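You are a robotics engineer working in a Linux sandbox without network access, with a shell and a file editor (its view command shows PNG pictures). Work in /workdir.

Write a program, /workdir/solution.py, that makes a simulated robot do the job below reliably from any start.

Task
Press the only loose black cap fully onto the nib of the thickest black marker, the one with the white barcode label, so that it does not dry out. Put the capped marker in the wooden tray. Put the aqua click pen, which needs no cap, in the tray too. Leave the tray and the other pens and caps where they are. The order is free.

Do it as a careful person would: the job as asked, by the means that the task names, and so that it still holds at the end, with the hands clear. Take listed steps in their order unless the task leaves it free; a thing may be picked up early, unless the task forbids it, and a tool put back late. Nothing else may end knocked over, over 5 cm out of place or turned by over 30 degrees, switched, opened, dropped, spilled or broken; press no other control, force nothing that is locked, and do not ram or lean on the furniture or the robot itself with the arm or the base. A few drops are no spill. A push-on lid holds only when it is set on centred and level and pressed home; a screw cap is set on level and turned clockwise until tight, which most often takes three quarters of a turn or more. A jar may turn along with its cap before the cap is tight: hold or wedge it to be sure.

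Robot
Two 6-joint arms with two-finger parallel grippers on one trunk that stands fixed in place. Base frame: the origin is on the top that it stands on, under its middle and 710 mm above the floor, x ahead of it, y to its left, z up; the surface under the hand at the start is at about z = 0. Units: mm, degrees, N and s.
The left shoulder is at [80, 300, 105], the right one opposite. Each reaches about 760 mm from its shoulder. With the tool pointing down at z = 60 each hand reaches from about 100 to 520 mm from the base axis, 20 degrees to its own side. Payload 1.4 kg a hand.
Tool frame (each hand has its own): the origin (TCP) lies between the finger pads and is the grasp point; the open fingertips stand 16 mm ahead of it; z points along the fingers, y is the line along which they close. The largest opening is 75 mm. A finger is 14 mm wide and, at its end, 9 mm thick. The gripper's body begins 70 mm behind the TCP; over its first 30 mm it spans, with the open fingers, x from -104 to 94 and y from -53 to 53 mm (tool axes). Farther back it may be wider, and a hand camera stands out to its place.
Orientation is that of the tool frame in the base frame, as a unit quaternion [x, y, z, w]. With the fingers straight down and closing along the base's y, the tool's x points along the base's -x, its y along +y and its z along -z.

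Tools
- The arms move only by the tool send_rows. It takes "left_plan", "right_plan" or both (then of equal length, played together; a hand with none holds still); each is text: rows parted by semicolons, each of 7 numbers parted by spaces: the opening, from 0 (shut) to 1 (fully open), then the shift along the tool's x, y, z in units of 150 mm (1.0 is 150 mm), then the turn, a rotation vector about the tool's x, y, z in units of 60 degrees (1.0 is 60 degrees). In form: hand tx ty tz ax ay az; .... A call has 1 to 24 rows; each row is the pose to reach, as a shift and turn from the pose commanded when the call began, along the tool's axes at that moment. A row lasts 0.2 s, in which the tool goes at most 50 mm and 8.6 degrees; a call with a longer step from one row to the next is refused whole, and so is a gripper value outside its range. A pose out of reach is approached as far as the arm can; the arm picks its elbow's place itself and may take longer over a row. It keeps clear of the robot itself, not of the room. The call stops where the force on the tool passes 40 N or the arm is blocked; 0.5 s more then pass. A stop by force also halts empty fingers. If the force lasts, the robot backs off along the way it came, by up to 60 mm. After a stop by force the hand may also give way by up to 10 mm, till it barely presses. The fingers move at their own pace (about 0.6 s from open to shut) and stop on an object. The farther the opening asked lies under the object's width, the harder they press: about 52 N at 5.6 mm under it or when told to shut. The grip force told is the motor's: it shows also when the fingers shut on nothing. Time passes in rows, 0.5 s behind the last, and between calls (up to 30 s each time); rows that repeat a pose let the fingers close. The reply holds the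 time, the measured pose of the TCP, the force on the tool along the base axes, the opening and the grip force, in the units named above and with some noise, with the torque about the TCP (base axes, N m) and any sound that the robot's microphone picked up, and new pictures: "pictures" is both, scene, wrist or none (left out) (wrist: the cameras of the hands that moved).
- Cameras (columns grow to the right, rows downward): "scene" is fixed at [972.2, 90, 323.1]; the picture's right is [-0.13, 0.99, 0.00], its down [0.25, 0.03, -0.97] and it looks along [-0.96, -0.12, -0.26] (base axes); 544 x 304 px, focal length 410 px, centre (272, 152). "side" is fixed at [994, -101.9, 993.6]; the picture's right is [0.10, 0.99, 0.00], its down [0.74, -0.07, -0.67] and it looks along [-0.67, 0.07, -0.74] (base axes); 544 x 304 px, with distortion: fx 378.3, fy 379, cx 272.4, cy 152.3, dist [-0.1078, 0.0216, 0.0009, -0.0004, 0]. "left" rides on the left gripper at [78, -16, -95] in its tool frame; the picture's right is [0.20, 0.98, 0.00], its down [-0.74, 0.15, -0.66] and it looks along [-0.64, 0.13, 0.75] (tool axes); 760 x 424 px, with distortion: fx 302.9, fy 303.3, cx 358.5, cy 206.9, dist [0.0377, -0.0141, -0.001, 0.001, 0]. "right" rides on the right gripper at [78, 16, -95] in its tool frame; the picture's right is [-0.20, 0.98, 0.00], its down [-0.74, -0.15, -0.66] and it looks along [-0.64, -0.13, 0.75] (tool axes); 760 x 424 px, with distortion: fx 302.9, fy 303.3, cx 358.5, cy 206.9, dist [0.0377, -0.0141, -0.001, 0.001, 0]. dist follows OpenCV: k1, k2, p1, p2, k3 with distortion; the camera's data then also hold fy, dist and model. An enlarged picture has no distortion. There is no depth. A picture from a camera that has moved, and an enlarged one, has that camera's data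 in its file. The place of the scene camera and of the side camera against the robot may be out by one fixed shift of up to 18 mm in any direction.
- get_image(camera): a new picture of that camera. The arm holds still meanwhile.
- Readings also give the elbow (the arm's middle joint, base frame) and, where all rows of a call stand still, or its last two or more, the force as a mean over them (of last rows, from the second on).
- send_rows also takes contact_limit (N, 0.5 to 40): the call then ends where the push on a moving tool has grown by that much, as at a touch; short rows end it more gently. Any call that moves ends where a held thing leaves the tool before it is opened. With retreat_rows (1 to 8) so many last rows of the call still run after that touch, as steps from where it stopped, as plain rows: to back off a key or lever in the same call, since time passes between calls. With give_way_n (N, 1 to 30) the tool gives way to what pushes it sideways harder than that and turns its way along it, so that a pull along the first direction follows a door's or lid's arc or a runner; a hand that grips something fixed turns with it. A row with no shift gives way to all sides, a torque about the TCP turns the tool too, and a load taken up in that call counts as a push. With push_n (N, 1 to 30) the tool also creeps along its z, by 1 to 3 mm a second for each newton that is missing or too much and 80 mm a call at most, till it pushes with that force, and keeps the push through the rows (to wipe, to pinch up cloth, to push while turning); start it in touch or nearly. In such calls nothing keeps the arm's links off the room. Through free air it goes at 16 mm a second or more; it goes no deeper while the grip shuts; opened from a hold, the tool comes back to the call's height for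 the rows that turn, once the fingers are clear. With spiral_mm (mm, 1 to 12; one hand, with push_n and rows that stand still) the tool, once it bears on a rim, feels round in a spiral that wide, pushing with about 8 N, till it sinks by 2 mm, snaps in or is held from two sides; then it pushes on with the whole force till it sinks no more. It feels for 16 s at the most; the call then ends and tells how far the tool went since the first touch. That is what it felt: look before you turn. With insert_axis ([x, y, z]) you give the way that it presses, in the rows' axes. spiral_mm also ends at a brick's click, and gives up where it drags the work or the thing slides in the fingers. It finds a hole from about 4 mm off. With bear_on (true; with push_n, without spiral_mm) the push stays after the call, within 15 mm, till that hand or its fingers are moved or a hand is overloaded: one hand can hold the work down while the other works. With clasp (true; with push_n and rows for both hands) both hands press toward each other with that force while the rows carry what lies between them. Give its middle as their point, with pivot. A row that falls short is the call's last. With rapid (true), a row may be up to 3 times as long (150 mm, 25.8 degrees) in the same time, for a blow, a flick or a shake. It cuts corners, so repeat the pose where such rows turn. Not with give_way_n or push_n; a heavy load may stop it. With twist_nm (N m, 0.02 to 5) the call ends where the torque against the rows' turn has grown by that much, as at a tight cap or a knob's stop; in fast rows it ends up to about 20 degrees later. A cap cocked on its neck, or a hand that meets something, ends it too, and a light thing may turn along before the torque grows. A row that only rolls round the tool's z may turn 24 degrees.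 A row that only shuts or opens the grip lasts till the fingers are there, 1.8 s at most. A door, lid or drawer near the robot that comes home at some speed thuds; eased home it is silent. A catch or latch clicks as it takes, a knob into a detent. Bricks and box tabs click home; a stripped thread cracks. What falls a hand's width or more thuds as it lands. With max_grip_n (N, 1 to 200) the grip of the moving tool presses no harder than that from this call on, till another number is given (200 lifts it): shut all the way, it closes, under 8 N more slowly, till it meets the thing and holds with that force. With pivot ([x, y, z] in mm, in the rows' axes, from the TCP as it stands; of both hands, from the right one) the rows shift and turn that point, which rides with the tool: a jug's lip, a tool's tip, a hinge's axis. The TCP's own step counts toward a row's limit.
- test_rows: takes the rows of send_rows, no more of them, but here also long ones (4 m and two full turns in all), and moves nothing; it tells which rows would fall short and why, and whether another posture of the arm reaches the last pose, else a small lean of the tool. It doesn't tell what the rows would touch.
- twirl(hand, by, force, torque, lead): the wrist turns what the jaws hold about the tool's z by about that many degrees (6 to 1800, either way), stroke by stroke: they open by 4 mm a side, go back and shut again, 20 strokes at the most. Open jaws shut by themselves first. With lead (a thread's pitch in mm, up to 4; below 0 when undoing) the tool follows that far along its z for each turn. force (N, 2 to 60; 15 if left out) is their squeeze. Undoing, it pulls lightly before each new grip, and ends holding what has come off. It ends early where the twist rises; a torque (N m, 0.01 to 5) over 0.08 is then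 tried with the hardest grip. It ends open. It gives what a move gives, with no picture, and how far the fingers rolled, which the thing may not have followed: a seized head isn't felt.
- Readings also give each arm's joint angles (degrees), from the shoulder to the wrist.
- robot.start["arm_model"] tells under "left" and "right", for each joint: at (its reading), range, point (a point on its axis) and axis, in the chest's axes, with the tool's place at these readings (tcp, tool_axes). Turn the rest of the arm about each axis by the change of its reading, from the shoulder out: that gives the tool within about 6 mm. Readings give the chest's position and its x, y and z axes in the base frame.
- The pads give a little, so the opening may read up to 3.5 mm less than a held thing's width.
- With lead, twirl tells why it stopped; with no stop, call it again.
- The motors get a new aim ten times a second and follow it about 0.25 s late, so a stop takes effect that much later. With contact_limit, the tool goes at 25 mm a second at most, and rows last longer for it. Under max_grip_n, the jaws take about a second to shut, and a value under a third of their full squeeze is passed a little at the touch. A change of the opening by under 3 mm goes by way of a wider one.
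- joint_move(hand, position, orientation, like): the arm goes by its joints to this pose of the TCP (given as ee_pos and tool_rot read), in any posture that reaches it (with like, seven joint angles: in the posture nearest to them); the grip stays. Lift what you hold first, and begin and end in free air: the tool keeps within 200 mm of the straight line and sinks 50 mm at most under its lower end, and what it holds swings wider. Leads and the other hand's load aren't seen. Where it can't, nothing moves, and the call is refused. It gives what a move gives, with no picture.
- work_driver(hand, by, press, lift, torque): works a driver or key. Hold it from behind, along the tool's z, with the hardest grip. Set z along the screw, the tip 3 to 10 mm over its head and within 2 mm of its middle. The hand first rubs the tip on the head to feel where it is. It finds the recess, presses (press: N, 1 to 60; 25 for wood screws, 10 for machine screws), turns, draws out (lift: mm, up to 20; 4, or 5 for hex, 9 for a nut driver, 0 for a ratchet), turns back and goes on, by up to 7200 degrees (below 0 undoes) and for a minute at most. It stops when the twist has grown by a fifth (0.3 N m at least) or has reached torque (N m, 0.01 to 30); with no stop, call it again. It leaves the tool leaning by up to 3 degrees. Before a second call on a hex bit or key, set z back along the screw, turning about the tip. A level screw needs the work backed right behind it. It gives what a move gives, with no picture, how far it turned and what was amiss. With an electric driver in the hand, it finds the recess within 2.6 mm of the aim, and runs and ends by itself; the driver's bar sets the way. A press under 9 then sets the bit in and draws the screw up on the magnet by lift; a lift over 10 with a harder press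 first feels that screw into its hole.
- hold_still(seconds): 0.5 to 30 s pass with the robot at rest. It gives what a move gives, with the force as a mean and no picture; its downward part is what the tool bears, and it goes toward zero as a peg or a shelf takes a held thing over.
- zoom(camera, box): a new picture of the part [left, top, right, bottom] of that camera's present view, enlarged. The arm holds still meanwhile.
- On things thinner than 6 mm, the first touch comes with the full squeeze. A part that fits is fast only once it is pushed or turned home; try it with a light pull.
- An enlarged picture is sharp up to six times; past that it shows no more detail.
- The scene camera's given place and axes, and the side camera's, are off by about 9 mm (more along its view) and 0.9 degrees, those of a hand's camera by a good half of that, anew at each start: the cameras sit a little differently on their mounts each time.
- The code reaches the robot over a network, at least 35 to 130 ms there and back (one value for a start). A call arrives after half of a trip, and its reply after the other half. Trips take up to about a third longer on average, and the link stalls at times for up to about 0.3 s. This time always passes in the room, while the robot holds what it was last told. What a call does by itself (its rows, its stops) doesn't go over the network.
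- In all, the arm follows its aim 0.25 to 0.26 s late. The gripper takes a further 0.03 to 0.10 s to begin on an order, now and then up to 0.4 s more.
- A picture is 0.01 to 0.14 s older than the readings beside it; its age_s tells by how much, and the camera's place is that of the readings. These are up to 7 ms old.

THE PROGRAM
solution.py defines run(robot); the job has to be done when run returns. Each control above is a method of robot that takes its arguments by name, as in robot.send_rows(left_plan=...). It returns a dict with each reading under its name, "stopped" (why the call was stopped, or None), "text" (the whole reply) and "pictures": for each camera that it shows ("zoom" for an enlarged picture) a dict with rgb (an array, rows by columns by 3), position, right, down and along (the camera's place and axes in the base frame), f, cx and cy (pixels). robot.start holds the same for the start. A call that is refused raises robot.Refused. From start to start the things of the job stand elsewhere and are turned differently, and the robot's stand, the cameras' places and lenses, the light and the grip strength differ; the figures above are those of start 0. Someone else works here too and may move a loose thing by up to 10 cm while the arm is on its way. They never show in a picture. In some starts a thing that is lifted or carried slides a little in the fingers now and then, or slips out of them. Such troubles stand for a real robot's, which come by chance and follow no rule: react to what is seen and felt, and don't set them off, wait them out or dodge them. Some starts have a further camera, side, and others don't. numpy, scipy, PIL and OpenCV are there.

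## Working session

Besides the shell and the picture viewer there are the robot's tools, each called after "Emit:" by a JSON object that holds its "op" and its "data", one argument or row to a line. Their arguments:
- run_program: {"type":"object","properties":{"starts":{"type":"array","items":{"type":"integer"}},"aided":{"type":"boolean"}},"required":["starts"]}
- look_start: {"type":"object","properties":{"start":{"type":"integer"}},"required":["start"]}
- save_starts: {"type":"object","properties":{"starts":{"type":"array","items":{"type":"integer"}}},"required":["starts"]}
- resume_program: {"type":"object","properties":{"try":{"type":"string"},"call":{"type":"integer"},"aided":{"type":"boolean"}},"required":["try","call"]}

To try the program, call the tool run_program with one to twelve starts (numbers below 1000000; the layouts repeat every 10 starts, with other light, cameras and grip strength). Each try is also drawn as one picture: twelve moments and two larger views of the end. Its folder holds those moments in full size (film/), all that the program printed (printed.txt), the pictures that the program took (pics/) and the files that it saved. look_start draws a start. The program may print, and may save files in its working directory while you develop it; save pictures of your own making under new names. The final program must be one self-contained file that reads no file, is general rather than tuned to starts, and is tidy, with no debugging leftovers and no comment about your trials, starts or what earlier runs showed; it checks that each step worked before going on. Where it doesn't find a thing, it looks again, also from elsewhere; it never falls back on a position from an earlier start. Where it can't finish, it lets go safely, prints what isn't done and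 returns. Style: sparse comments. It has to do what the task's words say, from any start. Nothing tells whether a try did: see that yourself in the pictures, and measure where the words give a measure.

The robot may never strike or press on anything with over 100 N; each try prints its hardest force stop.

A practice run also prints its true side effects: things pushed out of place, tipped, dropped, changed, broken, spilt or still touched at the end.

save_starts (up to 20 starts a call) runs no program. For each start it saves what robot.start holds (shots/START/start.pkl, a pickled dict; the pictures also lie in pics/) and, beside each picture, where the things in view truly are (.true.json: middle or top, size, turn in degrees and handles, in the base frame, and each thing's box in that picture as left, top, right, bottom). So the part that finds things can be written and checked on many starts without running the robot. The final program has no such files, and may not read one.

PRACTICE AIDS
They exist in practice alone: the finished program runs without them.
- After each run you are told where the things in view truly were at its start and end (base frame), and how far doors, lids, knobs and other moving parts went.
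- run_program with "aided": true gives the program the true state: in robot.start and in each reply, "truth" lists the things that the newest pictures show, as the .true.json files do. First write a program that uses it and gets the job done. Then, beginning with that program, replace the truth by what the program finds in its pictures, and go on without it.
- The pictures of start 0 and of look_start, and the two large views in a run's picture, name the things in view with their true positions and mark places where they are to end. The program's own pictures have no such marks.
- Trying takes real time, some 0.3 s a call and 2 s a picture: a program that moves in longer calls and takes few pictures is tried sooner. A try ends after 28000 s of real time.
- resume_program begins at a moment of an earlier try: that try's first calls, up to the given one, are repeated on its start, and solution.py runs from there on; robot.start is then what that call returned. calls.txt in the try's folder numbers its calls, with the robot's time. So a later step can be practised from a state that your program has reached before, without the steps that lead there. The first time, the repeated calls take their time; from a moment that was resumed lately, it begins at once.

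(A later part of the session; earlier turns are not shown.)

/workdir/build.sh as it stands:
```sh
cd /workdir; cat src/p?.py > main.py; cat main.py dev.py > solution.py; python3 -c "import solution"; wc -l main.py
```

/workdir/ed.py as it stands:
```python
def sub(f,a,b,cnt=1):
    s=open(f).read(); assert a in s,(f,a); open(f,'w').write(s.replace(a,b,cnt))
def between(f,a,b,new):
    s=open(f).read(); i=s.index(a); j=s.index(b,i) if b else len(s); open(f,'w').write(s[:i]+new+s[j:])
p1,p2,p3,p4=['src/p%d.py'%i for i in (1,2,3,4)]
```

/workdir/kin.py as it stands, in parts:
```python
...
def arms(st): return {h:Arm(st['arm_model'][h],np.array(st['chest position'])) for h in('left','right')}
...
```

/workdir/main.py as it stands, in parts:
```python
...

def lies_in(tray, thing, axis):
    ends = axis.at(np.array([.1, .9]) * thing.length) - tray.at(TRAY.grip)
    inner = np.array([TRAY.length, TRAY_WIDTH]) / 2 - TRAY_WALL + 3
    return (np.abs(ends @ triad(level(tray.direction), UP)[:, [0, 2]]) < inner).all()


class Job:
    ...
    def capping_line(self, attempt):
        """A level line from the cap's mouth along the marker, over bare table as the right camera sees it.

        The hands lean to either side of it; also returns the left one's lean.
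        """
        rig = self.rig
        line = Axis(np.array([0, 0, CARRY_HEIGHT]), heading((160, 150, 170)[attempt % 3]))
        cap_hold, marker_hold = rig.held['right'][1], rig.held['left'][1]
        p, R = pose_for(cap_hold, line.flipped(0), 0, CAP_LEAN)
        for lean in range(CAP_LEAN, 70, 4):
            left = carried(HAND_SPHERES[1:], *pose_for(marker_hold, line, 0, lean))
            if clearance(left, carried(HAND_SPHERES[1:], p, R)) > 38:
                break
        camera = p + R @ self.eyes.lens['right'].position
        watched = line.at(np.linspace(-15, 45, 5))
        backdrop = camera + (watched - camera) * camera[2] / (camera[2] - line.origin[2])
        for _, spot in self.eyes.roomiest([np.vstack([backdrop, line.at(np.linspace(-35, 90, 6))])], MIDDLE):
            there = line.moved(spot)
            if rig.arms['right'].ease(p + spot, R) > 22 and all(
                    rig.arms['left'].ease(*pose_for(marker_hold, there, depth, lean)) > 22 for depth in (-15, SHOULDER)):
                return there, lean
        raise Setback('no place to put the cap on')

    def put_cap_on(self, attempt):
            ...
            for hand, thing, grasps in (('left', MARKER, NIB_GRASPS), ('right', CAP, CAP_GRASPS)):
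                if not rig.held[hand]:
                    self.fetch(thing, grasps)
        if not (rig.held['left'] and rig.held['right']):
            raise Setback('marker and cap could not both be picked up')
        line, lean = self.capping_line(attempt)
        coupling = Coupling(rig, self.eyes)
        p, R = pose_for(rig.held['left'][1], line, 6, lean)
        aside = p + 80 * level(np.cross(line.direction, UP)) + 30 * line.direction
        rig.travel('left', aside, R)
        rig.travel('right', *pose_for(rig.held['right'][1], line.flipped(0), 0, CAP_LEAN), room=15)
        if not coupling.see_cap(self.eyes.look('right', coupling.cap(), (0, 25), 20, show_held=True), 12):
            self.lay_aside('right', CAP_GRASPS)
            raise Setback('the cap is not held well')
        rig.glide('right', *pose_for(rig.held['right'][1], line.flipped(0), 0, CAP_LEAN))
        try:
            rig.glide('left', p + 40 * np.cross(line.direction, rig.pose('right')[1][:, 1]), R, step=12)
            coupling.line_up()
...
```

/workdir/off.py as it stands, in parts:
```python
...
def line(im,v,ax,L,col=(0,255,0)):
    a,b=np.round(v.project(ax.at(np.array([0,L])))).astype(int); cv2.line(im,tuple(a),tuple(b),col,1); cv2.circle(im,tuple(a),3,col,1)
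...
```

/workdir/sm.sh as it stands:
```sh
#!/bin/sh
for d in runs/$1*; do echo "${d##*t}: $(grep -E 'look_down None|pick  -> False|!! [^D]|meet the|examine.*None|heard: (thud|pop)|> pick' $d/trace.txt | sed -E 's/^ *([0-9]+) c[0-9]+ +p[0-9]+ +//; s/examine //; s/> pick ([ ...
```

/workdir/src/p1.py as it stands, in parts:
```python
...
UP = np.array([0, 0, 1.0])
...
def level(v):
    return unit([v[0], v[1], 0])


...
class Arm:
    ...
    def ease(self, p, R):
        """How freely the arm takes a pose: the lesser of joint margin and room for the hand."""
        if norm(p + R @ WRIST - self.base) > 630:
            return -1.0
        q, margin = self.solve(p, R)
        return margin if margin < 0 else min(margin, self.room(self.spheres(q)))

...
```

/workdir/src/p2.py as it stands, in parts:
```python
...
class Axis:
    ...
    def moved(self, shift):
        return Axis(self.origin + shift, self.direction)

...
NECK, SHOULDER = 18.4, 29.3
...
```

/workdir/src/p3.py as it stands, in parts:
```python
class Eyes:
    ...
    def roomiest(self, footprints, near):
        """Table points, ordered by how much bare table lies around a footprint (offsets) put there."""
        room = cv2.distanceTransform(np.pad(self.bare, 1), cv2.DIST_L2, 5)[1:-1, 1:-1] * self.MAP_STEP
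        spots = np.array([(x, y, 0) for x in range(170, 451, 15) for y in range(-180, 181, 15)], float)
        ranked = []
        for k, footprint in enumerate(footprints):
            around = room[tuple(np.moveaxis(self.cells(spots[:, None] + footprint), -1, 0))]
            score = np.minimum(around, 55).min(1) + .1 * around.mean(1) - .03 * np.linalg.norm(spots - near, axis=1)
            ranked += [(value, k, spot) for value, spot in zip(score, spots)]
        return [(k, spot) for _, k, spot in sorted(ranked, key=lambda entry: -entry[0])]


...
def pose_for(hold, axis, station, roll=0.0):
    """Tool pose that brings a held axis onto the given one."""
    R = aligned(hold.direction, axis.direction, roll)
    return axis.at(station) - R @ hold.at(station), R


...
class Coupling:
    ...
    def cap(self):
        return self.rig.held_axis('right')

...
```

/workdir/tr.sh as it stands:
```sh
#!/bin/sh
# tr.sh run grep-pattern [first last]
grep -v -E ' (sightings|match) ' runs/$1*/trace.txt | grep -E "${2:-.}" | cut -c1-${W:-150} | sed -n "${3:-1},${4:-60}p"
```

```bash
cd /workdir && python3 - <<'E'
from ed import *
sub(p4,"""            there = line.moved(spot)
            if rig.arms['right'].ease(p + spot, R) > 22 and all(
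                    rig.arms['left'].ease(*pose_for(marker_hold, there, depth, lean)) > 22 for depth in (-15, SHOULDER)):
                return there, lean
""","""            there = line.moved(spot)
            stops = [(there, -15, 22), (there, SHOULDER, 22), (beside(there), 0, 10)]
            if rig.arms['right'].ease(p + spot, R) > 22 and all(
                    rig.arms['left'].ease(*pose_for(marker_hold, way, depth, lean)) > margin for way, depth, margin in stops):
                return there, lean
""")
sub(p4,"""        aside = p + 80 * level(np.cross(line.direction, UP)) + 30 * line.direction
""","""        aside = pose_for(rig.held['left'][1], beside(line), 0, lean)[0]
""")
sub(p4,"""def lies_in(tray""","""def beside(line):
    \"\"\"Where the marker waits, clear of the hand that brings the cap.\"\"\"
    return line.moved(80 * np.cross(line.direction, UP) + 24 * line.direction)


def lies_in(tray""")
sub(p3,"for x in range(170, 451, 15)","for x in range(200, 451, 15)")
E
sh build.sh
```

```text
1529 main.py
```

Emit:
{"op": "run_program", "data": {
  "starts": [42,44,45,46,47,48,49,50,51,73]
}}

```text
start 42: the program crashed; ended at 949 s after 561 calls; force stops 0; side effects: none; picture: runs/028_start42/film.png
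truly, at the start (base frame, mm): thick black marker middle [180.0, 169.0, 8.0], turned -180.0 degrees; wooden pen tray middle [260.0, -250.0, 12.0], turned -73.0 degrees; aqua click pen middle [460.0, 64.0, 5.0], turned -160.0 degrees; black brush pen middle [373.0, 284.0, 5.0], turned -98.0 degrees; black double marker middle [367.0, 272.0, 5.0], turned -99.0 degrees; pen holder middle [477.0, 376.0, 51.0], turned -83.0 degrees; peach gel pen middle [346.0, 265.0, 5.0], turned -99.0 degrees; black sign pen middle [357.0, 239.0, 5.0], turned -99.0 degrees; grey twin-tip pen middle [337.0, 256.0, 4.0], turned -100.0 degrees; olive gel pen middle [333.0, 329.0, 4.0], turned -94.0 degrees; long double marker cap middle [302.0, 283.0, 6.0], turned 81.0 degrees; grey rollerball pen middle [334.0, 365.0, 5.0], turned -92.0 degrees; phone stand middle [452.0, -423.0, 37.0], turned -114.0 degrees; white gel pen cap middle [340.0, 156.0, 4.0], turned -90.0 degrees; frosted gel pen middle [300.0, 181.0, 4.0], turned -97.0 degrees; charcoal pencil guard middle [369.0, 143.0, 4.0], turned -88.0 degrees
truly, at the end (base frame, mm): thick black marker middle [350.0, -131.0, 8.0], turned -90.0 degrees; wooden pen tray middle [183.0, -265.0, 12.0], turned -70.0 degrees; aqua click pen middle [460.0, 64.0, 5.0], turned -160.0 degrees; long grey twin marker cap middle [363.0, 127.0, 12.0], turned -88.0 degrees; blue gel pen cap middle [350.0, 116.0, 9.0], turned -89.0 degrees; long fine liner cap middle [361.0, 101.0, 5.0], turned -90.0 degrees; long red twin marker cap middle [362.0, 134.0, 5.0], turned -88.0 degrees; black gel pen cap middle [355.0, 92.0, 5.0], turned -90.0 degrees; charcoal pencil guard middle [369.0, 143.0, 4.0], turned -88.0 degrees; long black twin marker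 cap middle [362.0, 81.0, 4.0], turned -90.0 degrees; plain twin-tip pen cap middle [372.0, 62.0, 4.0], turned -142.0 degrees; grey twin marker middle [324.0, 126.0, 11.0], turned -88.0 degrees; white gel pen cap middle [340.0, 156.0, 4.0], turned -90.0 degrees; pen button middle [441.0, 117.0, 4.0], slid to -0.0 (shut 0.0, open 5.0); red twin marker middle [323.0, 132.0, 5.0], turned -88.0 degrees; peach gel pen cap middle [357.0, 44.0, 5.0], turned -170.0 degrees
truly, parts that move: broad pen nib turns from 0 (shut) to 2 (open) degrees: 0 at the start, 0 to 0 on the way, 0 at the end; pen tip slides from 0 (shut) to 4 (open) mm: 0 at the start, 0 to 0 on the way, 0 at the end; pen button slides from 0 (shut) to 5 (open) mm: -0 at the start, -0 to -0 on the way, -0 at the end
Setback: the cap slipped from the right hand
Setback: the capped marker could not be picked up
Setback: the capped marker could not be picked up
Setback: the capped marker could not be picked up
Traceback (most recent call last):
  File "solution.py", line 1600, in run
    try: _run(robot)
         ~~~~^^^^^^^
  File "solution.py", line 1521, in run
    job.work(attempt)
    ~~~~~~~~^^^^^^^^^
  File "solution.py", line 1481, in work
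    self.stow(thing)
    ~~~~~~~~~^^^^^^^
  File "solution.py", line 1553, in g
    try: r=f(*a,**k)
           ~^^^^^^^^
  File "solution.py", line 1417, in stow
    hand = hand or self.fetch(thing, grasps)
                   ~~~~~~~~~~^^^^^^^^^^^^^^^
  File "solution.py", line 1299, in fetch
    axis = self.find(thing, wanted)
  File "solution.py", line 1553, in g
    try: r=f(*a,**k)
           ~^^^^^^^^
  File "solution.py", line 1181, in find
    axis = self.examine(thing, self.seen[thing], grasps)
  File "solution.py", line 1553, in g
    try: r=f(*a,**k)
           ~^^^^^^^^
  File "solution.py", line 1156, in examine
    hand = self.overlook(spot, 142 if thing is TRAY else 105, wish=wish, first_roll=-40 * doubts)
  File "solution.py", line 1122, in overlook
    rig.travel(hand, p, R)
    ~~~~~~~~~~^^^^^^^^^^^^
  File "solution.py", line 275, in travel
    self.make_room(OTHER[hand], swept.reshape(-1, 4), p, room)
    ~~~~~~~~~~~~~~^^^^^^^^^^^^^^^^^^^^^^^^^^^^^^^^^^^^^^^^^^^^
  File "solution.py", line 292, in make_room
    self.play({hand: arm.sweep(self.joints(hand), stops[stop], self.pace(hand))[0]})
    ~~~~~~~~~^^^^^^^^^^^^^^^^^^^^^^^^^^^^^^^^^^^^^^^^^^^^^^^^^^^^^^^^^^^^^^^^^^^^^^^
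  File "solution.py", line 232, in play
    self.note(self.robot.send_rows(**plans, **options))
    ~~~~~~~~~^^^^^^^^^^^^^^^^^^^^^^^^^^^^^^^^^^^^^^^^^^
  File "solution.py", line 1573, in note
    if NCALL[0]>560: raise RuntimeError('call budget of the trial')
                     ^^^^^^^^^^^^^^^^^^^^^^^^^^^^^^^^^^^^^^^^^^^^^^
RuntimeError: call budget of the trial

start 44: the program ran to its end; ended at 358 s after 195 calls; force stops 0; side effects: none; picture: runs/028_start44/film.png
truly, at the start (base frame, mm): thick black marker middle [180.0, 119.0, 8.0], turned -180.0 degrees; wooden pen tray middle [256.0, -290.0, 12.0], turned 112.0 degrees; aqua click pen middle [460.0, 14.0, 5.0], turned -160.0 degrees; pen holder middle [477.0, 326.0, 51.0], turned -83.0 degrees; black brush pen middle [373.0, 234.0, 5.0], turned -98.0 degrees; grey rollerball pen middle [334.0, 315.0, 5.0], turned -92.0 degrees; olive gel pen middle [333.0, 279.0, 4.0], turned -94.0 degrees; black double marker middle [367.0, 222.0, 5.0], turned -99.0 degrees; peach gel pen middle [346.0, 215.0, 5.0], turned -99.0 degrees; grey twin-tip pen middle [337.0, 206.0, 4.0], turned -100.0 degrees; long double marker cap middle [302.0, 233.0, 6.0], turned 81.0 degrees; black sign pen middle [357.0, 189.0, 5.0], turned -99.0 degrees; phone stand middle [452.0, -473.0, 37.0], turned -114.0 degrees; frosted gel pen middle [300.0, 131.0, 4.0], turned -97.0 degrees; charcoal pencil guard middle [369.0, 93.0, 4.0], turned -88.0 degrees; long red twin marker cap middle [362.0, 84.0, 5.0], turned -88.0 degrees
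truly, at the end (base frame, mm): thick black marker middle [266.0, -285.0, 13.0], turned -158.0 degrees; wooden pen tray middle [250.0, -292.0, 12.0], turned 112.0 degrees; aqua click pen middle [227.0, -293.0, 10.0], turned 22.0 degrees; long double marker cap middle [302.0, 233.0, 6.0], turned 81.0 degrees; olive gel pen middle [333.0, 279.0, 4.0], turned -94.0 degrees; thick marker cap middle [285.0, -331.0, 14.0], turned 22.0 degrees; grey rollerball pen middle [334.0, 315.0, 5.0], turned -92.0 degrees; peach gel pen middle [346.0, 215.0, 5.0], turned -99.0 degrees; grey twin-tip pen middle [337.0, 206.0, 4.0], turned -100.0 degrees; pen button middle [248.0, -345.0, 9.0], slid to -0.0 (shut 0.0, open 5.0); black double marker middle [367.0, 222.0, 5.0], turned -99.0 degrees; black brush pen middle [373.0, 234.0, 5.0], turned -98.0 degrees; black sign pen middle [357.0, 189.0, 5.0], turned -99.0 degrees; frosted gel pen middle [300.0, 131.0, 4.0], turned -97.0 degrees; pen holder middle [477.0, 326.0, 51.0], turned -83.0 degrees; white gel pen middle [286.0, 106.0, 4.0], turned -90.0 degrees
truly, parts that move: broad pen nib turns from 0 (shut) to 2 (open) degrees: 0 at the start, 0 to 0 on the way, 0 at the end; left table drawer slides from 0 (shut) to 280 (open) mm: 0 at the start, 0 to 0 on the way, 0 at the end; pen button slides from 0 (shut) to 5 (open) mm: -0 at the start, -0 to -0 on the way, -0 at the end; pen tip slides from 0 (shut) to 4 (open) mm: 0 at the start, 0 to 0 on the way, 0 at the end
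Done: the capped marker and the aqua pen lie in the tray.

start 45: the program ran to its end; ended at 327 s after 190 calls; force stops 0; side effects: none; picture: runs/028_start45/film.png
truly, at the start (base frame, mm): thick black marker middle [180.0, 169.0, 8.0], turned -180.0 degrees; wooden pen tray middle [368.0, -218.0, 12.0], turned 110.0 degrees; aqua click pen middle [460.0, 64.0, 5.0], turned -160.0 degrees; black brush pen middle [373.0, 284.0, 5.0], turned -98.0 degrees; black double marker middle [367.0, 272.0, 5.0], turned -99.0 degrees; pen holder middle [477.0, 376.0, 51.0], turned -83.0 degrees; peach gel pen middle [346.0, 265.0, 5.0], turned -99.0 degrees; black sign pen middle [357.0, 239.0, 5.0], turned -99.0 degrees; grey twin-tip pen middle [337.0, 256.0, 4.0], turned -100.0 degrees; olive gel pen middle [333.0, 329.0, 4.0], turned -94.0 degrees; long double marker cap middle [302.0, 283.0, 6.0], turned 81.0 degrees; grey rollerball pen middle [334.0, 365.0, 5.0], turned -92.0 degrees; phone stand middle [452.0, -423.0, 37.0], turned -114.0 degrees; frosted gel pen middle [300.0, 181.0, 4.0], turned -97.0 degrees; long red twin marker cap middle [362.0, 134.0, 5.0], turned -88.0 degrees; long grey twin marker cap middle [363.0, 127.0, 12.0], turned -88.0 degrees
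truly, at the end (base frame, mm): thick black marker middle [353.0, -222.0, 14.0], turned -160.0 degrees; wooden pen tray middle [368.0, -218.0, 12.0], turned 110.0 degrees; aqua click pen middle [389.0, -215.0, 10.0], turned -160.0 degrees; long double marker cap middle [302.0, 283.0, 6.0], turned 81.0 degrees; grey twin-tip pen middle [337.0, 256.0, 4.0], turned -100.0 degrees; peach gel pen middle [346.0, 265.0, 5.0], turned -99.0 degrees; thick marker cap middle [370.0, -268.0, 14.0], turned 20.0 degrees; black sign pen middle [357.0, 239.0, 5.0], turned -99.0 degrees; black double marker middle [367.0, 272.0, 5.0], turned -99.0 degrees; olive gel pen middle [333.0, 329.0, 4.0], turned -94.0 degrees; black brush pen middle [373.0, 284.0, 5.0], turned -98.0 degrees; frosted gel pen middle [300.0, 181.0, 4.0], turned -97.0 degrees; grey rollerball pen middle [334.0, 365.0, 5.0], turned -92.0 degrees; white gel pen middle [286.0, 156.0, 4.0], turned -90.0 degrees; black charcoal pencil middle [308.0, 141.0, 4.0], turned -88.0 degrees; pen button middle [370.0, -162.0, 9.0], slid to -0.0 (shut 0.0, open 5.0)
truly, parts that move: broad pen nib turns from 0 (shut) to 2 (open) degrees: 0 at the start, 0 to 0 on the way, 0 at the end; pen button slides from 0 (shut) to 5 (open) mm: -0 at the start, -0 to -0 on the way, -0 at the end; pen tip slides from 0 (shut) to 4 (open) mm: 0 at the start, 0 to 0 on the way, 0 at the end
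Done: the capped marker and the aqua pen lie in the tray.

start 46: the program ran to its end; ended at 372 s after 212 calls; force stops 0; side effects: none; picture: runs/028_start46/film.png
truly, at the start (base frame, mm): thick black marker middle [180.0, 169.0, 8.0], turned -180.0 degrees; wooden pen tray middle [391.0, -208.0, 12.0], turned 14.0 degrees; aqua click pen middle [460.0, 64.0, 5.0], turned -160.0 degrees; black brush pen middle [373.0, 284.0, 5.0], turned -98.0 degrees; black double marker middle [367.0, 272.0, 5.0], turned -99.0 degrees; pen holder middle [477.0, 376.0, 51.0], turned -83.0 degrees; peach gel pen middle [346.0, 265.0, 5.0], turned -99.0 degrees; black sign pen middle [357.0, 239.0, 5.0], turned -99.0 degrees; grey twin-tip pen middle [337.0, 256.0, 4.0], turned -100.0 degrees; olive gel pen middle [333.0, 329.0, 4.0], turned -94.0 degrees; long double marker cap middle [302.0, 283.0, 6.0], turned 81.0 degrees; grey rollerball pen middle [334.0, 365.0, 5.0], turned -92.0 degrees; phone stand middle [452.0, -423.0, 37.0], turned -114.0 degrees; white gel pen cap middle [340.0, 156.0, 4.0], turned -90.0 degrees; frosted gel pen middle [300.0, 181.0, 4.0], turned -97.0 degrees; long red twin marker cap middle [362.0, 134.0, 5.0], turned -88.0 degrees
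truly, at the end (base frame, mm): thick black marker middle [385.0, -196.0, 13.0], turned 103.0 degrees; wooden pen tray middle [391.0, -208.0, 12.0], turned 13.0 degrees; aqua click pen middle [401.0, -228.0, 9.0], turned 103.0 degrees; long double marker cap middle [302.0, 283.0, 6.0], turned 81.0 degrees; grey twin-tip pen middle [337.0, 256.0, 4.0], turned -100.0 degrees; peach gel pen middle [346.0, 265.0, 5.0], turned -99.0 degrees; pen button middle [347.0, -242.0, 10.0], slid to -0.0 (shut 0.0, open 5.0); thick marker cap middle [338.0, -207.0, 14.0], turned -77.0 degrees; black sign pen middle [357.0, 239.0, 5.0], turned -99.0 degrees; black double marker middle [367.0, 272.0, 5.0], turned -99.0 degrees; olive gel pen middle [333.0, 329.0, 4.0], turned -94.0 degrees; black brush pen middle [373.0, 284.0, 5.0], turned -98.0 degrees; frosted gel pen middle [300.0, 181.0, 4.0], turned -97.0 degrees; grey rollerball pen middle [334.0, 365.0, 5.0], turned -92.0 degrees; white gel pen middle [286.0, 156.0, 4.0], turned -90.0 degrees; white gel pen cap middle [340.0, 156.0, 4.0], turned -90.0 degrees
truly, parts that move: broad pen nib turns from 0 (shut) to 2 (open) degrees: 0 at the start, 0 to 0 on the way, 0 at the end; pen button slides from 0 (shut) to 5 (open) mm: -0 at the start, -0 to -0 on the way, -0 at the end
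Done: the capped marker and the aqua pen lie in the tray.

start 47: the program ran to its end; ended at 333 s after 195 calls; force stops 0; side effects: none; picture: runs/028_start47/film.png
truly, at the start (base frame, mm): thick black marker middle [180.0, 169.0, 8.0], turned -180.0 degrees; wooden pen tray middle [293.0, -252.0, 12.0], turned -123.0 degrees; aqua click pen middle [460.0, 64.0, 5.0], turned -160.0 degrees; black brush pen middle [373.0, 284.0, 5.0], turned -98.0 degrees; black double marker middle [367.0, 272.0, 5.0], turned -99.0 degrees; pen holder middle [477.0, 376.0, 51.0], turned -83.0 degrees; peach gel pen middle [346.0, 265.0, 5.0], turned -99.0 degrees; black sign pen middle [357.0, 239.0, 5.0], turned -99.0 degrees; grey twin-tip pen middle [337.0, 256.0, 4.0], turned -100.0 degrees; olive gel pen middle [333.0, 329.0, 4.0], turned -94.0 degrees; long double marker cap middle [302.0, 283.0, 6.0], turned 81.0 degrees; grey rollerball pen middle [334.0, 365.0, 5.0], turned -92.0 degrees; phone stand middle [452.0, -423.0, 37.0], turned -114.0 degrees; white gel pen cap middle [340.0, 156.0, 4.0], turned -90.0 degrees; frosted gel pen middle [300.0, 181.0, 4.0], turned -97.0 degrees; charcoal pencil guard middle [369.0, 143.0, 4.0], turned -88.0 degrees
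truly, at the end (base frame, mm): thick black marker middle [280.0, -241.0, 13.0], turned 148.0 degrees; wooden pen tray middle [288.0, -249.0, 12.0], turned -123.0 degrees; aqua click pen middle [307.0, -260.0, 9.0], turned -32.0 degrees; thick marker cap middle [254.0, -282.0, 14.0], turned -32.0 degrees; long double marker cap middle [302.0, 283.0, 6.0], turned 81.0 degrees; grey twin-tip pen middle [337.0, 256.0, 4.0], turned -100.0 degrees; peach gel pen middle [346.0, 265.0, 5.0], turned -99.0 degrees; black sign pen middle [357.0, 239.0, 5.0], turned -99.0 degrees; pen button middle [336.0, -213.0, 9.0], slid to -0.0 (shut 0.0, open 5.0); black double marker middle [367.0, 272.0, 5.0], turned -99.0 degrees; olive gel pen middle [333.0, 329.0, 4.0], turned -94.0 degrees; black brush pen middle [373.0, 284.0, 5.0], turned -98.0 degrees; frosted gel pen middle [300.0, 181.0, 4.0], turned -97.0 degrees; grey rollerball pen middle [334.0, 365.0, 5.0], turned -92.0 degrees; white gel pen middle [286.0, 156.0, 4.0], turned -90.0 degrees; white gel pen cap middle [340.0, 156.0, 4.0], turned -90.0 degrees
truly, parts that move: left table drawer slides from 0 (shut) to 280 (open) mm: 0 at the start, 0 to 0 on the way, 0 at the end; broad pen nib turns from 0 (shut) to 2 (open) degrees: 0 at the start, 0 to 0 on the way, 0 at the end; pen button slides from 0 (shut) to 5 (open) mm: -0 at the start, -0 to -0 on the way, -0 at the end; pen tip slides from 0 (shut) to 4 (open) mm: 0 at the start, 0 to 0 on the way, 0 at the end
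Done: the capped marker and the aqua pen lie in the tray.

start 48: the program ran to its end; ended at 341 s after 192 calls; force stops 0; side effects: none; picture: runs/028_start48/film.png
truly, at the start (base frame, mm): thick black marker middle [180.0, 169.0, 8.0], turned -180.0 degrees; wooden pen tray middle [425.0, -163.0, 12.0], turned -156.0 degrees; aqua click pen middle [460.0, 64.0, 5.0], turned -160.0 degrees; black brush pen middle [373.0, 284.0, 5.0], turned -98.0 degrees; black double marker middle [367.0, 272.0, 5.0], turned -99.0 degrees; peach gel pen middle [346.0, 265.0, 5.0], turned -99.0 degrees; pen holder middle [477.0, 376.0, 51.0], turned -83.0 degrees; black sign pen middle [357.0, 239.0, 5.0], turned -99.0 degrees; grey twin-tip pen middle [337.0, 256.0, 4.0], turned -100.0 degrees; olive gel pen middle [333.0, 329.0, 4.0], turned -94.0 degrees; long double marker cap middle [302.0, 283.0, 6.0], turned 81.0 degrees; grey rollerball pen middle [334.0, 365.0, 5.0], turned -92.0 degrees; phone stand middle [452.0, -423.0, 37.0], turned -114.0 degrees; charcoal pencil guard middle [369.0, 143.0, 4.0], turned -88.0 degrees; frosted gel pen middle [300.0, 181.0, 4.0], turned -97.0 degrees; long red twin marker cap middle [362.0, 134.0, 5.0], turned -88.0 degrees
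truly, at the end (base frame, mm): thick black marker middle [426.0, -147.0, 13.0], turned 113.0 degrees; wooden pen tray middle [425.0, -163.0, 12.0], turned -156.0 degrees; aqua click pen middle [430.0, -184.0, 10.0], turned 113.0 degrees; long double marker cap middle [302.0, 283.0, 6.0], turned 81.0 degrees; grey twin-tip pen middle [337.0, 256.0, 4.0], turned -100.0 degrees; peach gel pen middle [346.0, 265.0, 5.0], turned -99.0 degrees; black sign pen middle [357.0, 239.0, 5.0], turned -99.0 degrees; black double marker middle [367.0, 272.0, 5.0], turned -99.0 degrees; olive gel pen middle [333.0, 329.0, 4.0], turned -94.0 degrees; black brush pen middle [373.0, 284.0, 5.0], turned -98.0 degrees; frosted gel pen middle [300.0, 181.0, 4.0], turned -97.0 degrees; grey rollerball pen middle [334.0, 365.0, 5.0], turned -92.0 degrees; white gel pen middle [286.0, 156.0, 4.0], turned -90.0 degrees; thick marker cap middle [381.0, -166.0, 14.0], turned -67.0 degrees; black charcoal pencil middle [308.0, 141.0, 4.0], turned -88.0 degrees; grey twin marker middle [324.0, 126.0, 11.0], turned -88.0 degrees
truly, parts that move: broad pen nib turns from 0 (shut) to 2 (open) degrees: 0 at the start, 0 to 0 on the way, 0 at the end; pen button slides from 0 (shut) to 5 (open) mm: -0 at the start, -0 to -0 on the way, -0 at the end; pen tip slides from 0 (shut) to 4 (open) mm: 0 at the start, 0 to 0 on the way, 0 at the end
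Done: the capped marker and the aqua pen lie in the tray.

start 49: the program ran to its end; ended at 1032 s after 474 calls; force stops 0; side effects: none; picture: runs/028_start49/film.png
truly, at the start (base frame, mm): thick black marker middle [180.0, 169.0, 8.0], turned -180.0 degrees; wooden pen tray middle [428.0, -146.0, 12.0], turned -10.0 degrees; aqua click pen middle [460.0, 64.0, 5.0], turned -160.0 degrees; black brush pen middle [373.0, 284.0, 5.0], turned -98.0 degrees; black double marker middle [367.0, 272.0, 5.0], turned -99.0 degrees; pen holder middle [477.0, 376.0, 51.0], turned -83.0 degrees; peach gel pen middle [346.0, 265.0, 5.0], turned -99.0 degrees; black sign pen middle [357.0, 239.0, 5.0], turned -99.0 degrees; grey twin-tip pen middle [337.0, 256.0, 4.0], turned -100.0 degrees; olive gel pen middle [333.0, 329.0, 4.0], turned -94.0 degrees; long double marker cap middle [302.0, 283.0, 6.0], turned 81.0 degrees; grey rollerball pen middle [334.0, 365.0, 5.0], turned -92.0 degrees; phone stand middle [452.0, -423.0, 37.0], turned -114.0 degrees; frosted gel pen middle [300.0, 181.0, 4.0], turned -97.0 degrees; long red twin marker cap middle [362.0, 134.0, 5.0], turned -88.0 degrees; long grey twin marker cap middle [363.0, 127.0, 12.0], turned -88.0 degrees
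truly, at the end (base frame, mm): thick black marker middle [435.0, -112.0, 14.0], turned -101.0 degrees; wooden pen tray middle [428.0, -146.0, 12.0], turned -10.0 degrees; aqua click pen middle [423.0, -160.0, 10.0], turned 179.0 degrees; long double marker cap middle [302.0, 283.0, 6.0], turned 81.0 degrees; grey twin-tip pen middle [337.0, 256.0, 4.0], turned -100.0 degrees; peach gel pen middle [346.0, 265.0, 5.0], turned -99.0 degrees; black sign pen middle [357.0, 239.0, 5.0], turned -99.0 degrees; black double marker middle [367.0, 272.0, 5.0], turned -99.0 degrees; olive gel pen middle [333.0, 329.0, 4.0], turned -94.0 degrees; black brush pen middle [373.0, 284.0, 5.0], turned -98.0 degrees; frosted gel pen middle [300.0, 181.0, 4.0], turned -97.0 degrees; grey rollerball pen middle [334.0, 365.0, 5.0], turned -92.0 degrees; white gel pen middle [286.0, 156.0, 4.0], turned -90.0 degrees; black charcoal pencil middle [308.0, 141.0, 4.0], turned -88.0 degrees; grey twin marker middle [324.0, 126.0, 11.0], turned -88.0 degrees; red twin marker middle [323.0, 132.0, 5.0], turned -88.0 degrees
truly, parts that move: broad pen nib turns from 0 (shut) to 2 (open) degrees: 0 at the start, 0 to 0 on the way, 0 at the end; pen button slides from 0 (shut) to 5 (open) mm: -0 at the start, -0 to -0 on the way, -0 at the end; pen tip slides from 0 (shut) to 4 (open) mm: 0 at the start, 0 to 0 on the way, 0 at the end
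Setback: the left arm fell short
Done: the capped marker and the aqua pen lie in the tray.

start 50: the program ran to its end; ended at 422 s after 226 calls; force stops 0; side effects: none; picture: runs/028_start50/film.png
truly, at the start (base frame, mm): thick black marker middle [180.0, 169.0, 8.0], turned -180.0 degrees; wooden pen tray middle [220.0, -214.0, 12.0], turned 99.0 degrees; aqua click pen middle [460.0, 64.0, 5.0], turned -160.0 degrees; black brush pen middle [373.0, 284.0, 5.0], turned -98.0 degrees; black double marker middle [367.0, 272.0, 5.0], turned -99.0 degrees; pen holder middle [477.0, 376.0, 51.0], turned -83.0 degrees; peach gel pen middle [346.0, 265.0, 5.0], turned -99.0 degrees; black sign pen middle [357.0, 239.0, 5.0], turned -99.0 degrees; grey twin-tip pen middle [337.0, 256.0, 4.0], turned -100.0 degrees; olive gel pen middle [333.0, 329.0, 4.0], turned -94.0 degrees; long double marker cap middle [302.0, 283.0, 6.0], turned 81.0 degrees; grey rollerball pen middle [334.0, 365.0, 5.0], turned -92.0 degrees; phone stand middle [452.0, -423.0, 37.0], turned -114.0 degrees; charcoal pencil guard middle [369.0, 143.0, 4.0], turned -88.0 degrees; frosted gel pen middle [300.0, 181.0, 4.0], turned -97.0 degrees; long red twin marker cap middle [362.0, 134.0, 5.0], turned -88.0 degrees
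truly, at the end (base frame, mm): thick black marker middle [235.0, -210.0, 14.0], turned -170.0 degrees; wooden pen tray middle [220.0, -214.0, 12.0], turned 99.0 degrees; aqua click pen middle [199.0, -214.0, 10.0], turned 9.0 degrees; thick marker cap middle [244.0, -258.0, 14.0], turned 10.0 degrees; long double marker cap middle [302.0, 283.0, 6.0], turned 81.0 degrees; grey twin-tip pen middle [337.0, 256.0, 4.0], turned -100.0 degrees; peach gel pen middle [346.0, 265.0, 5.0], turned -99.0 degrees; black sign pen middle [357.0, 239.0, 5.0], turned -99.0 degrees; black double marker middle [367.0, 272.0, 5.0], turned -99.0 degrees; olive gel pen middle [333.0, 329.0, 4.0], turned -94.0 degrees; pen button middle [207.0, -270.0, 9.0], slid to -0.0 (shut 0.0, open 5.0); black brush pen middle [373.0, 284.0, 5.0], turned -98.0 degrees; frosted gel pen middle [300.0, 181.0, 4.0], turned -97.0 degrees; grey rollerball pen middle [334.0, 365.0, 5.0], turned -92.0 degrees; white gel pen middle [286.0, 156.0, 4.0], turned -90.0 degrees; white gel pen cap middle [340.0, 156.0, 4.0], turned -90.0 degrees
truly, parts that move: broad pen nib turns from 0 (shut) to 2 (open) degrees: 0 at the start, 0 to 0 on the way, 0 at the end; pen tip slides from 0 (shut) to 4 (open) mm: 0 at the start, 0 to 0 on the way, 0 at the end; pen button slides from 0 (shut) to 5 (open) mm: -0 at the start, -0 to -0 on the way, -0 at the end
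Setback: the marker slipped from the left hand
Done: the capped marker and the aqua pen lie in the tray.

start 51: the program ran to its end; ended at 1136 s after 471 calls; force stops 0; side effects: none; picture: runs/028_start51/film.png
truly, at the start (base frame, mm): thick black marker middle [180.0, 219.0, 8.0], turned -180.0 degrees; wooden pen tray middle [239.0, -195.0, 12.0], turned 136.0 degrees; aqua click pen middle [460.0, 114.0, 5.0], turned -160.0 degrees; black double marker middle [367.0, 322.0, 5.0], turned -99.0 degrees; black brush pen middle [373.0, 334.0, 5.0], turned -98.0 degrees; black sign pen middle [357.0, 289.0, 5.0], turned -99.0 degrees; peach gel pen middle [346.0, 315.0, 5.0], turned -99.0 degrees; phone stand middle [452.0, -373.0, 37.0], turned -114.0 degrees; grey twin-tip pen middle [337.0, 306.0, 4.0], turned -100.0 degrees; long double marker cap middle [302.0, 333.0, 6.0], turned 81.0 degrees; white gel pen cap middle [340.0, 206.0, 4.0], turned -90.0 degrees; charcoal pencil guard middle [369.0, 193.0, 4.0], turned -88.0 degrees; olive gel pen middle [333.0, 379.0, 4.0], turned -94.0 degrees; long grey twin marker cap middle [363.0, 177.0, 12.0], turned -88.0 degrees; long red twin marker cap middle [362.0, 184.0, 5.0], turned -88.0 degrees; pen holder middle [477.0, 426.0, 51.0], turned -83.0 degrees
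truly, at the end (base frame, mm): thick black marker middle [243.0, -178.0, 14.0], turned -134.0 degrees; wooden pen tray middle [239.0, -195.0, 12.0], turned 136.0 degrees; aqua click pen middle [223.0, -207.0, 10.0], turned 45.0 degrees; pen button middle [262.0, -247.0, 9.0], slid to -0.0 (shut 0.0, open 5.0); thick marker cap middle [279.0, -212.0, 14.0], turned 46.0 degrees; frosted gel pen middle [300.0, 231.0, 4.0], turned -97.0 degrees; grey twin-tip pen middle [337.0, 306.0, 4.0], turned -100.0 degrees; black sign pen middle [357.0, 289.0, 5.0], turned -99.0 degrees; long double marker cap middle [302.0, 333.0, 6.0], turned 81.0 degrees; white gel pen middle [286.0, 206.0, 4.0], turned -90.0 degrees; peach gel pen middle [346.0, 315.0, 5.0], turned -99.0 degrees; black charcoal pencil middle [308.0, 191.0, 4.0], turned -88.0 degrees; white gel pen cap middle [340.0, 206.0, 4.0], turned -90.0 degrees; grey twin marker middle [324.0, 176.0, 11.0], turned -88.0 degrees; short grey twin marker cap middle [260.0, 174.0, 11.0], turned 92.0 degrees; black double marker middle [367.0, 322.0, 5.0], turned -99.0 degrees
truly, parts that move: broad pen nib turns from 0 (shut) to 2 (open) degrees: 0 at the start, 0 to 0 on the way, 0 at the end; pen button slides from 0 (shut) to 5 (open) mm: -0 at the start, -0 to -0 on the way, -0 at the end; pen tip slides from 0 (shut) to 4 (open) mm: 0 at the start, 0 to 0 on the way, 0 at the end
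Setback: the right arm fell short
Setback: the right arm fell short
Setback: the left arm fell short
Setback: the right arm fell short
Done: the capped marker and the aqua pen lie in the tray.

start 73: the program ran to its end; ended at 422 s after 220 calls; force stops 0; side effects: none; picture: runs/028_start73/film.png
truly, at the start (base frame, mm): thick black marker middle [130.0, 169.0, 8.0], turned -180.0 degrees; wooden pen tray middle [387.0, -165.0, 12.0], turned -32.0 degrees; aqua click pen middle [410.0, 64.0, 5.0], turned -160.0 degrees; pen holder middle [427.0, 376.0, 51.0], turned -83.0 degrees; black brush pen middle [323.0, 284.0, 5.0], turned -98.0 degrees; black double marker middle [317.0, 272.0, 5.0], turned -99.0 degrees; phone stand middle [402.0, -423.0, 37.0], turned -114.0 degrees; peach gel pen middle [296.0, 265.0, 5.0], turned -99.0 degrees; black sign pen middle [307.0, 239.0, 5.0], turned -99.0 degrees; grey twin-tip pen middle [287.0, 256.0, 4.0], turned -100.0 degrees; olive gel pen middle [283.0, 329.0, 4.0], turned -94.0 degrees; grey rollerball pen middle [284.0, 365.0, 5.0], turned -92.0 degrees; long double marker cap middle [252.0, 283.0, 6.0], turned 81.0 degrees; pen button middle [391.0, 117.0, 4.0], slid to -0.0 (shut 0.0, open 5.0); long grey twin marker cap middle [313.0, 127.0, 12.0], turned -88.0 degrees; frosted gel pen middle [250.0, 181.0, 4.0], turned -97.0 degrees
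truly, at the end (base frame, mm): thick black marker middle [398.0, -151.0, 14.0], turned -123.0 degrees; wooden pen tray middle [387.0, -165.0, 12.0], turned -32.0 degrees; aqua click pen middle [379.0, -168.0, 9.0], turned -122.0 degrees; peach gel pen middle [296.0, 265.0, 5.0], turned -99.0 degrees; black double marker middle [317.0, 272.0, 5.0], turned -99.0 degrees; grey twin-tip pen middle [287.0, 256.0, 4.0], turned -100.0 degrees; black brush pen middle [323.0, 284.0, 5.0], turned -98.0 degrees; black sign pen middle [307.0, 239.0, 5.0], turned -99.0 degrees; long double marker cap middle [252.0, 283.0, 6.0], turned 81.0 degrees; olive gel pen middle [283.0, 329.0, 4.0], turned -94.0 degrees; grey rollerball pen middle [284.0, 365.0, 5.0], turned -92.0 degrees; frosted gel pen middle [250.0, 181.0, 4.0], turned -97.0 degrees; white gel pen cap middle [290.0, 156.0, 4.0], turned -90.0 degrees; charcoal pencil guard middle [319.0, 143.0, 4.0], turned -88.0 degrees; white gel pen middle [236.0, 156.0, 4.0], turned -90.0 degrees; pen holder middle [427.0, 376.0, 51.0], turned -83.0 degrees
truly, parts that move: pen button slides from 0 (shut) to 5 (open) mm: -0 at the start, -0 to -0 on the way, -0 at the end; broad pen nib turns from 0 (shut) to 2 (open) degrees: 0 at the start, 0 to 0 on the way, 0 at the end
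Done: the capped marker and the aqua pen lie in the tray.
```

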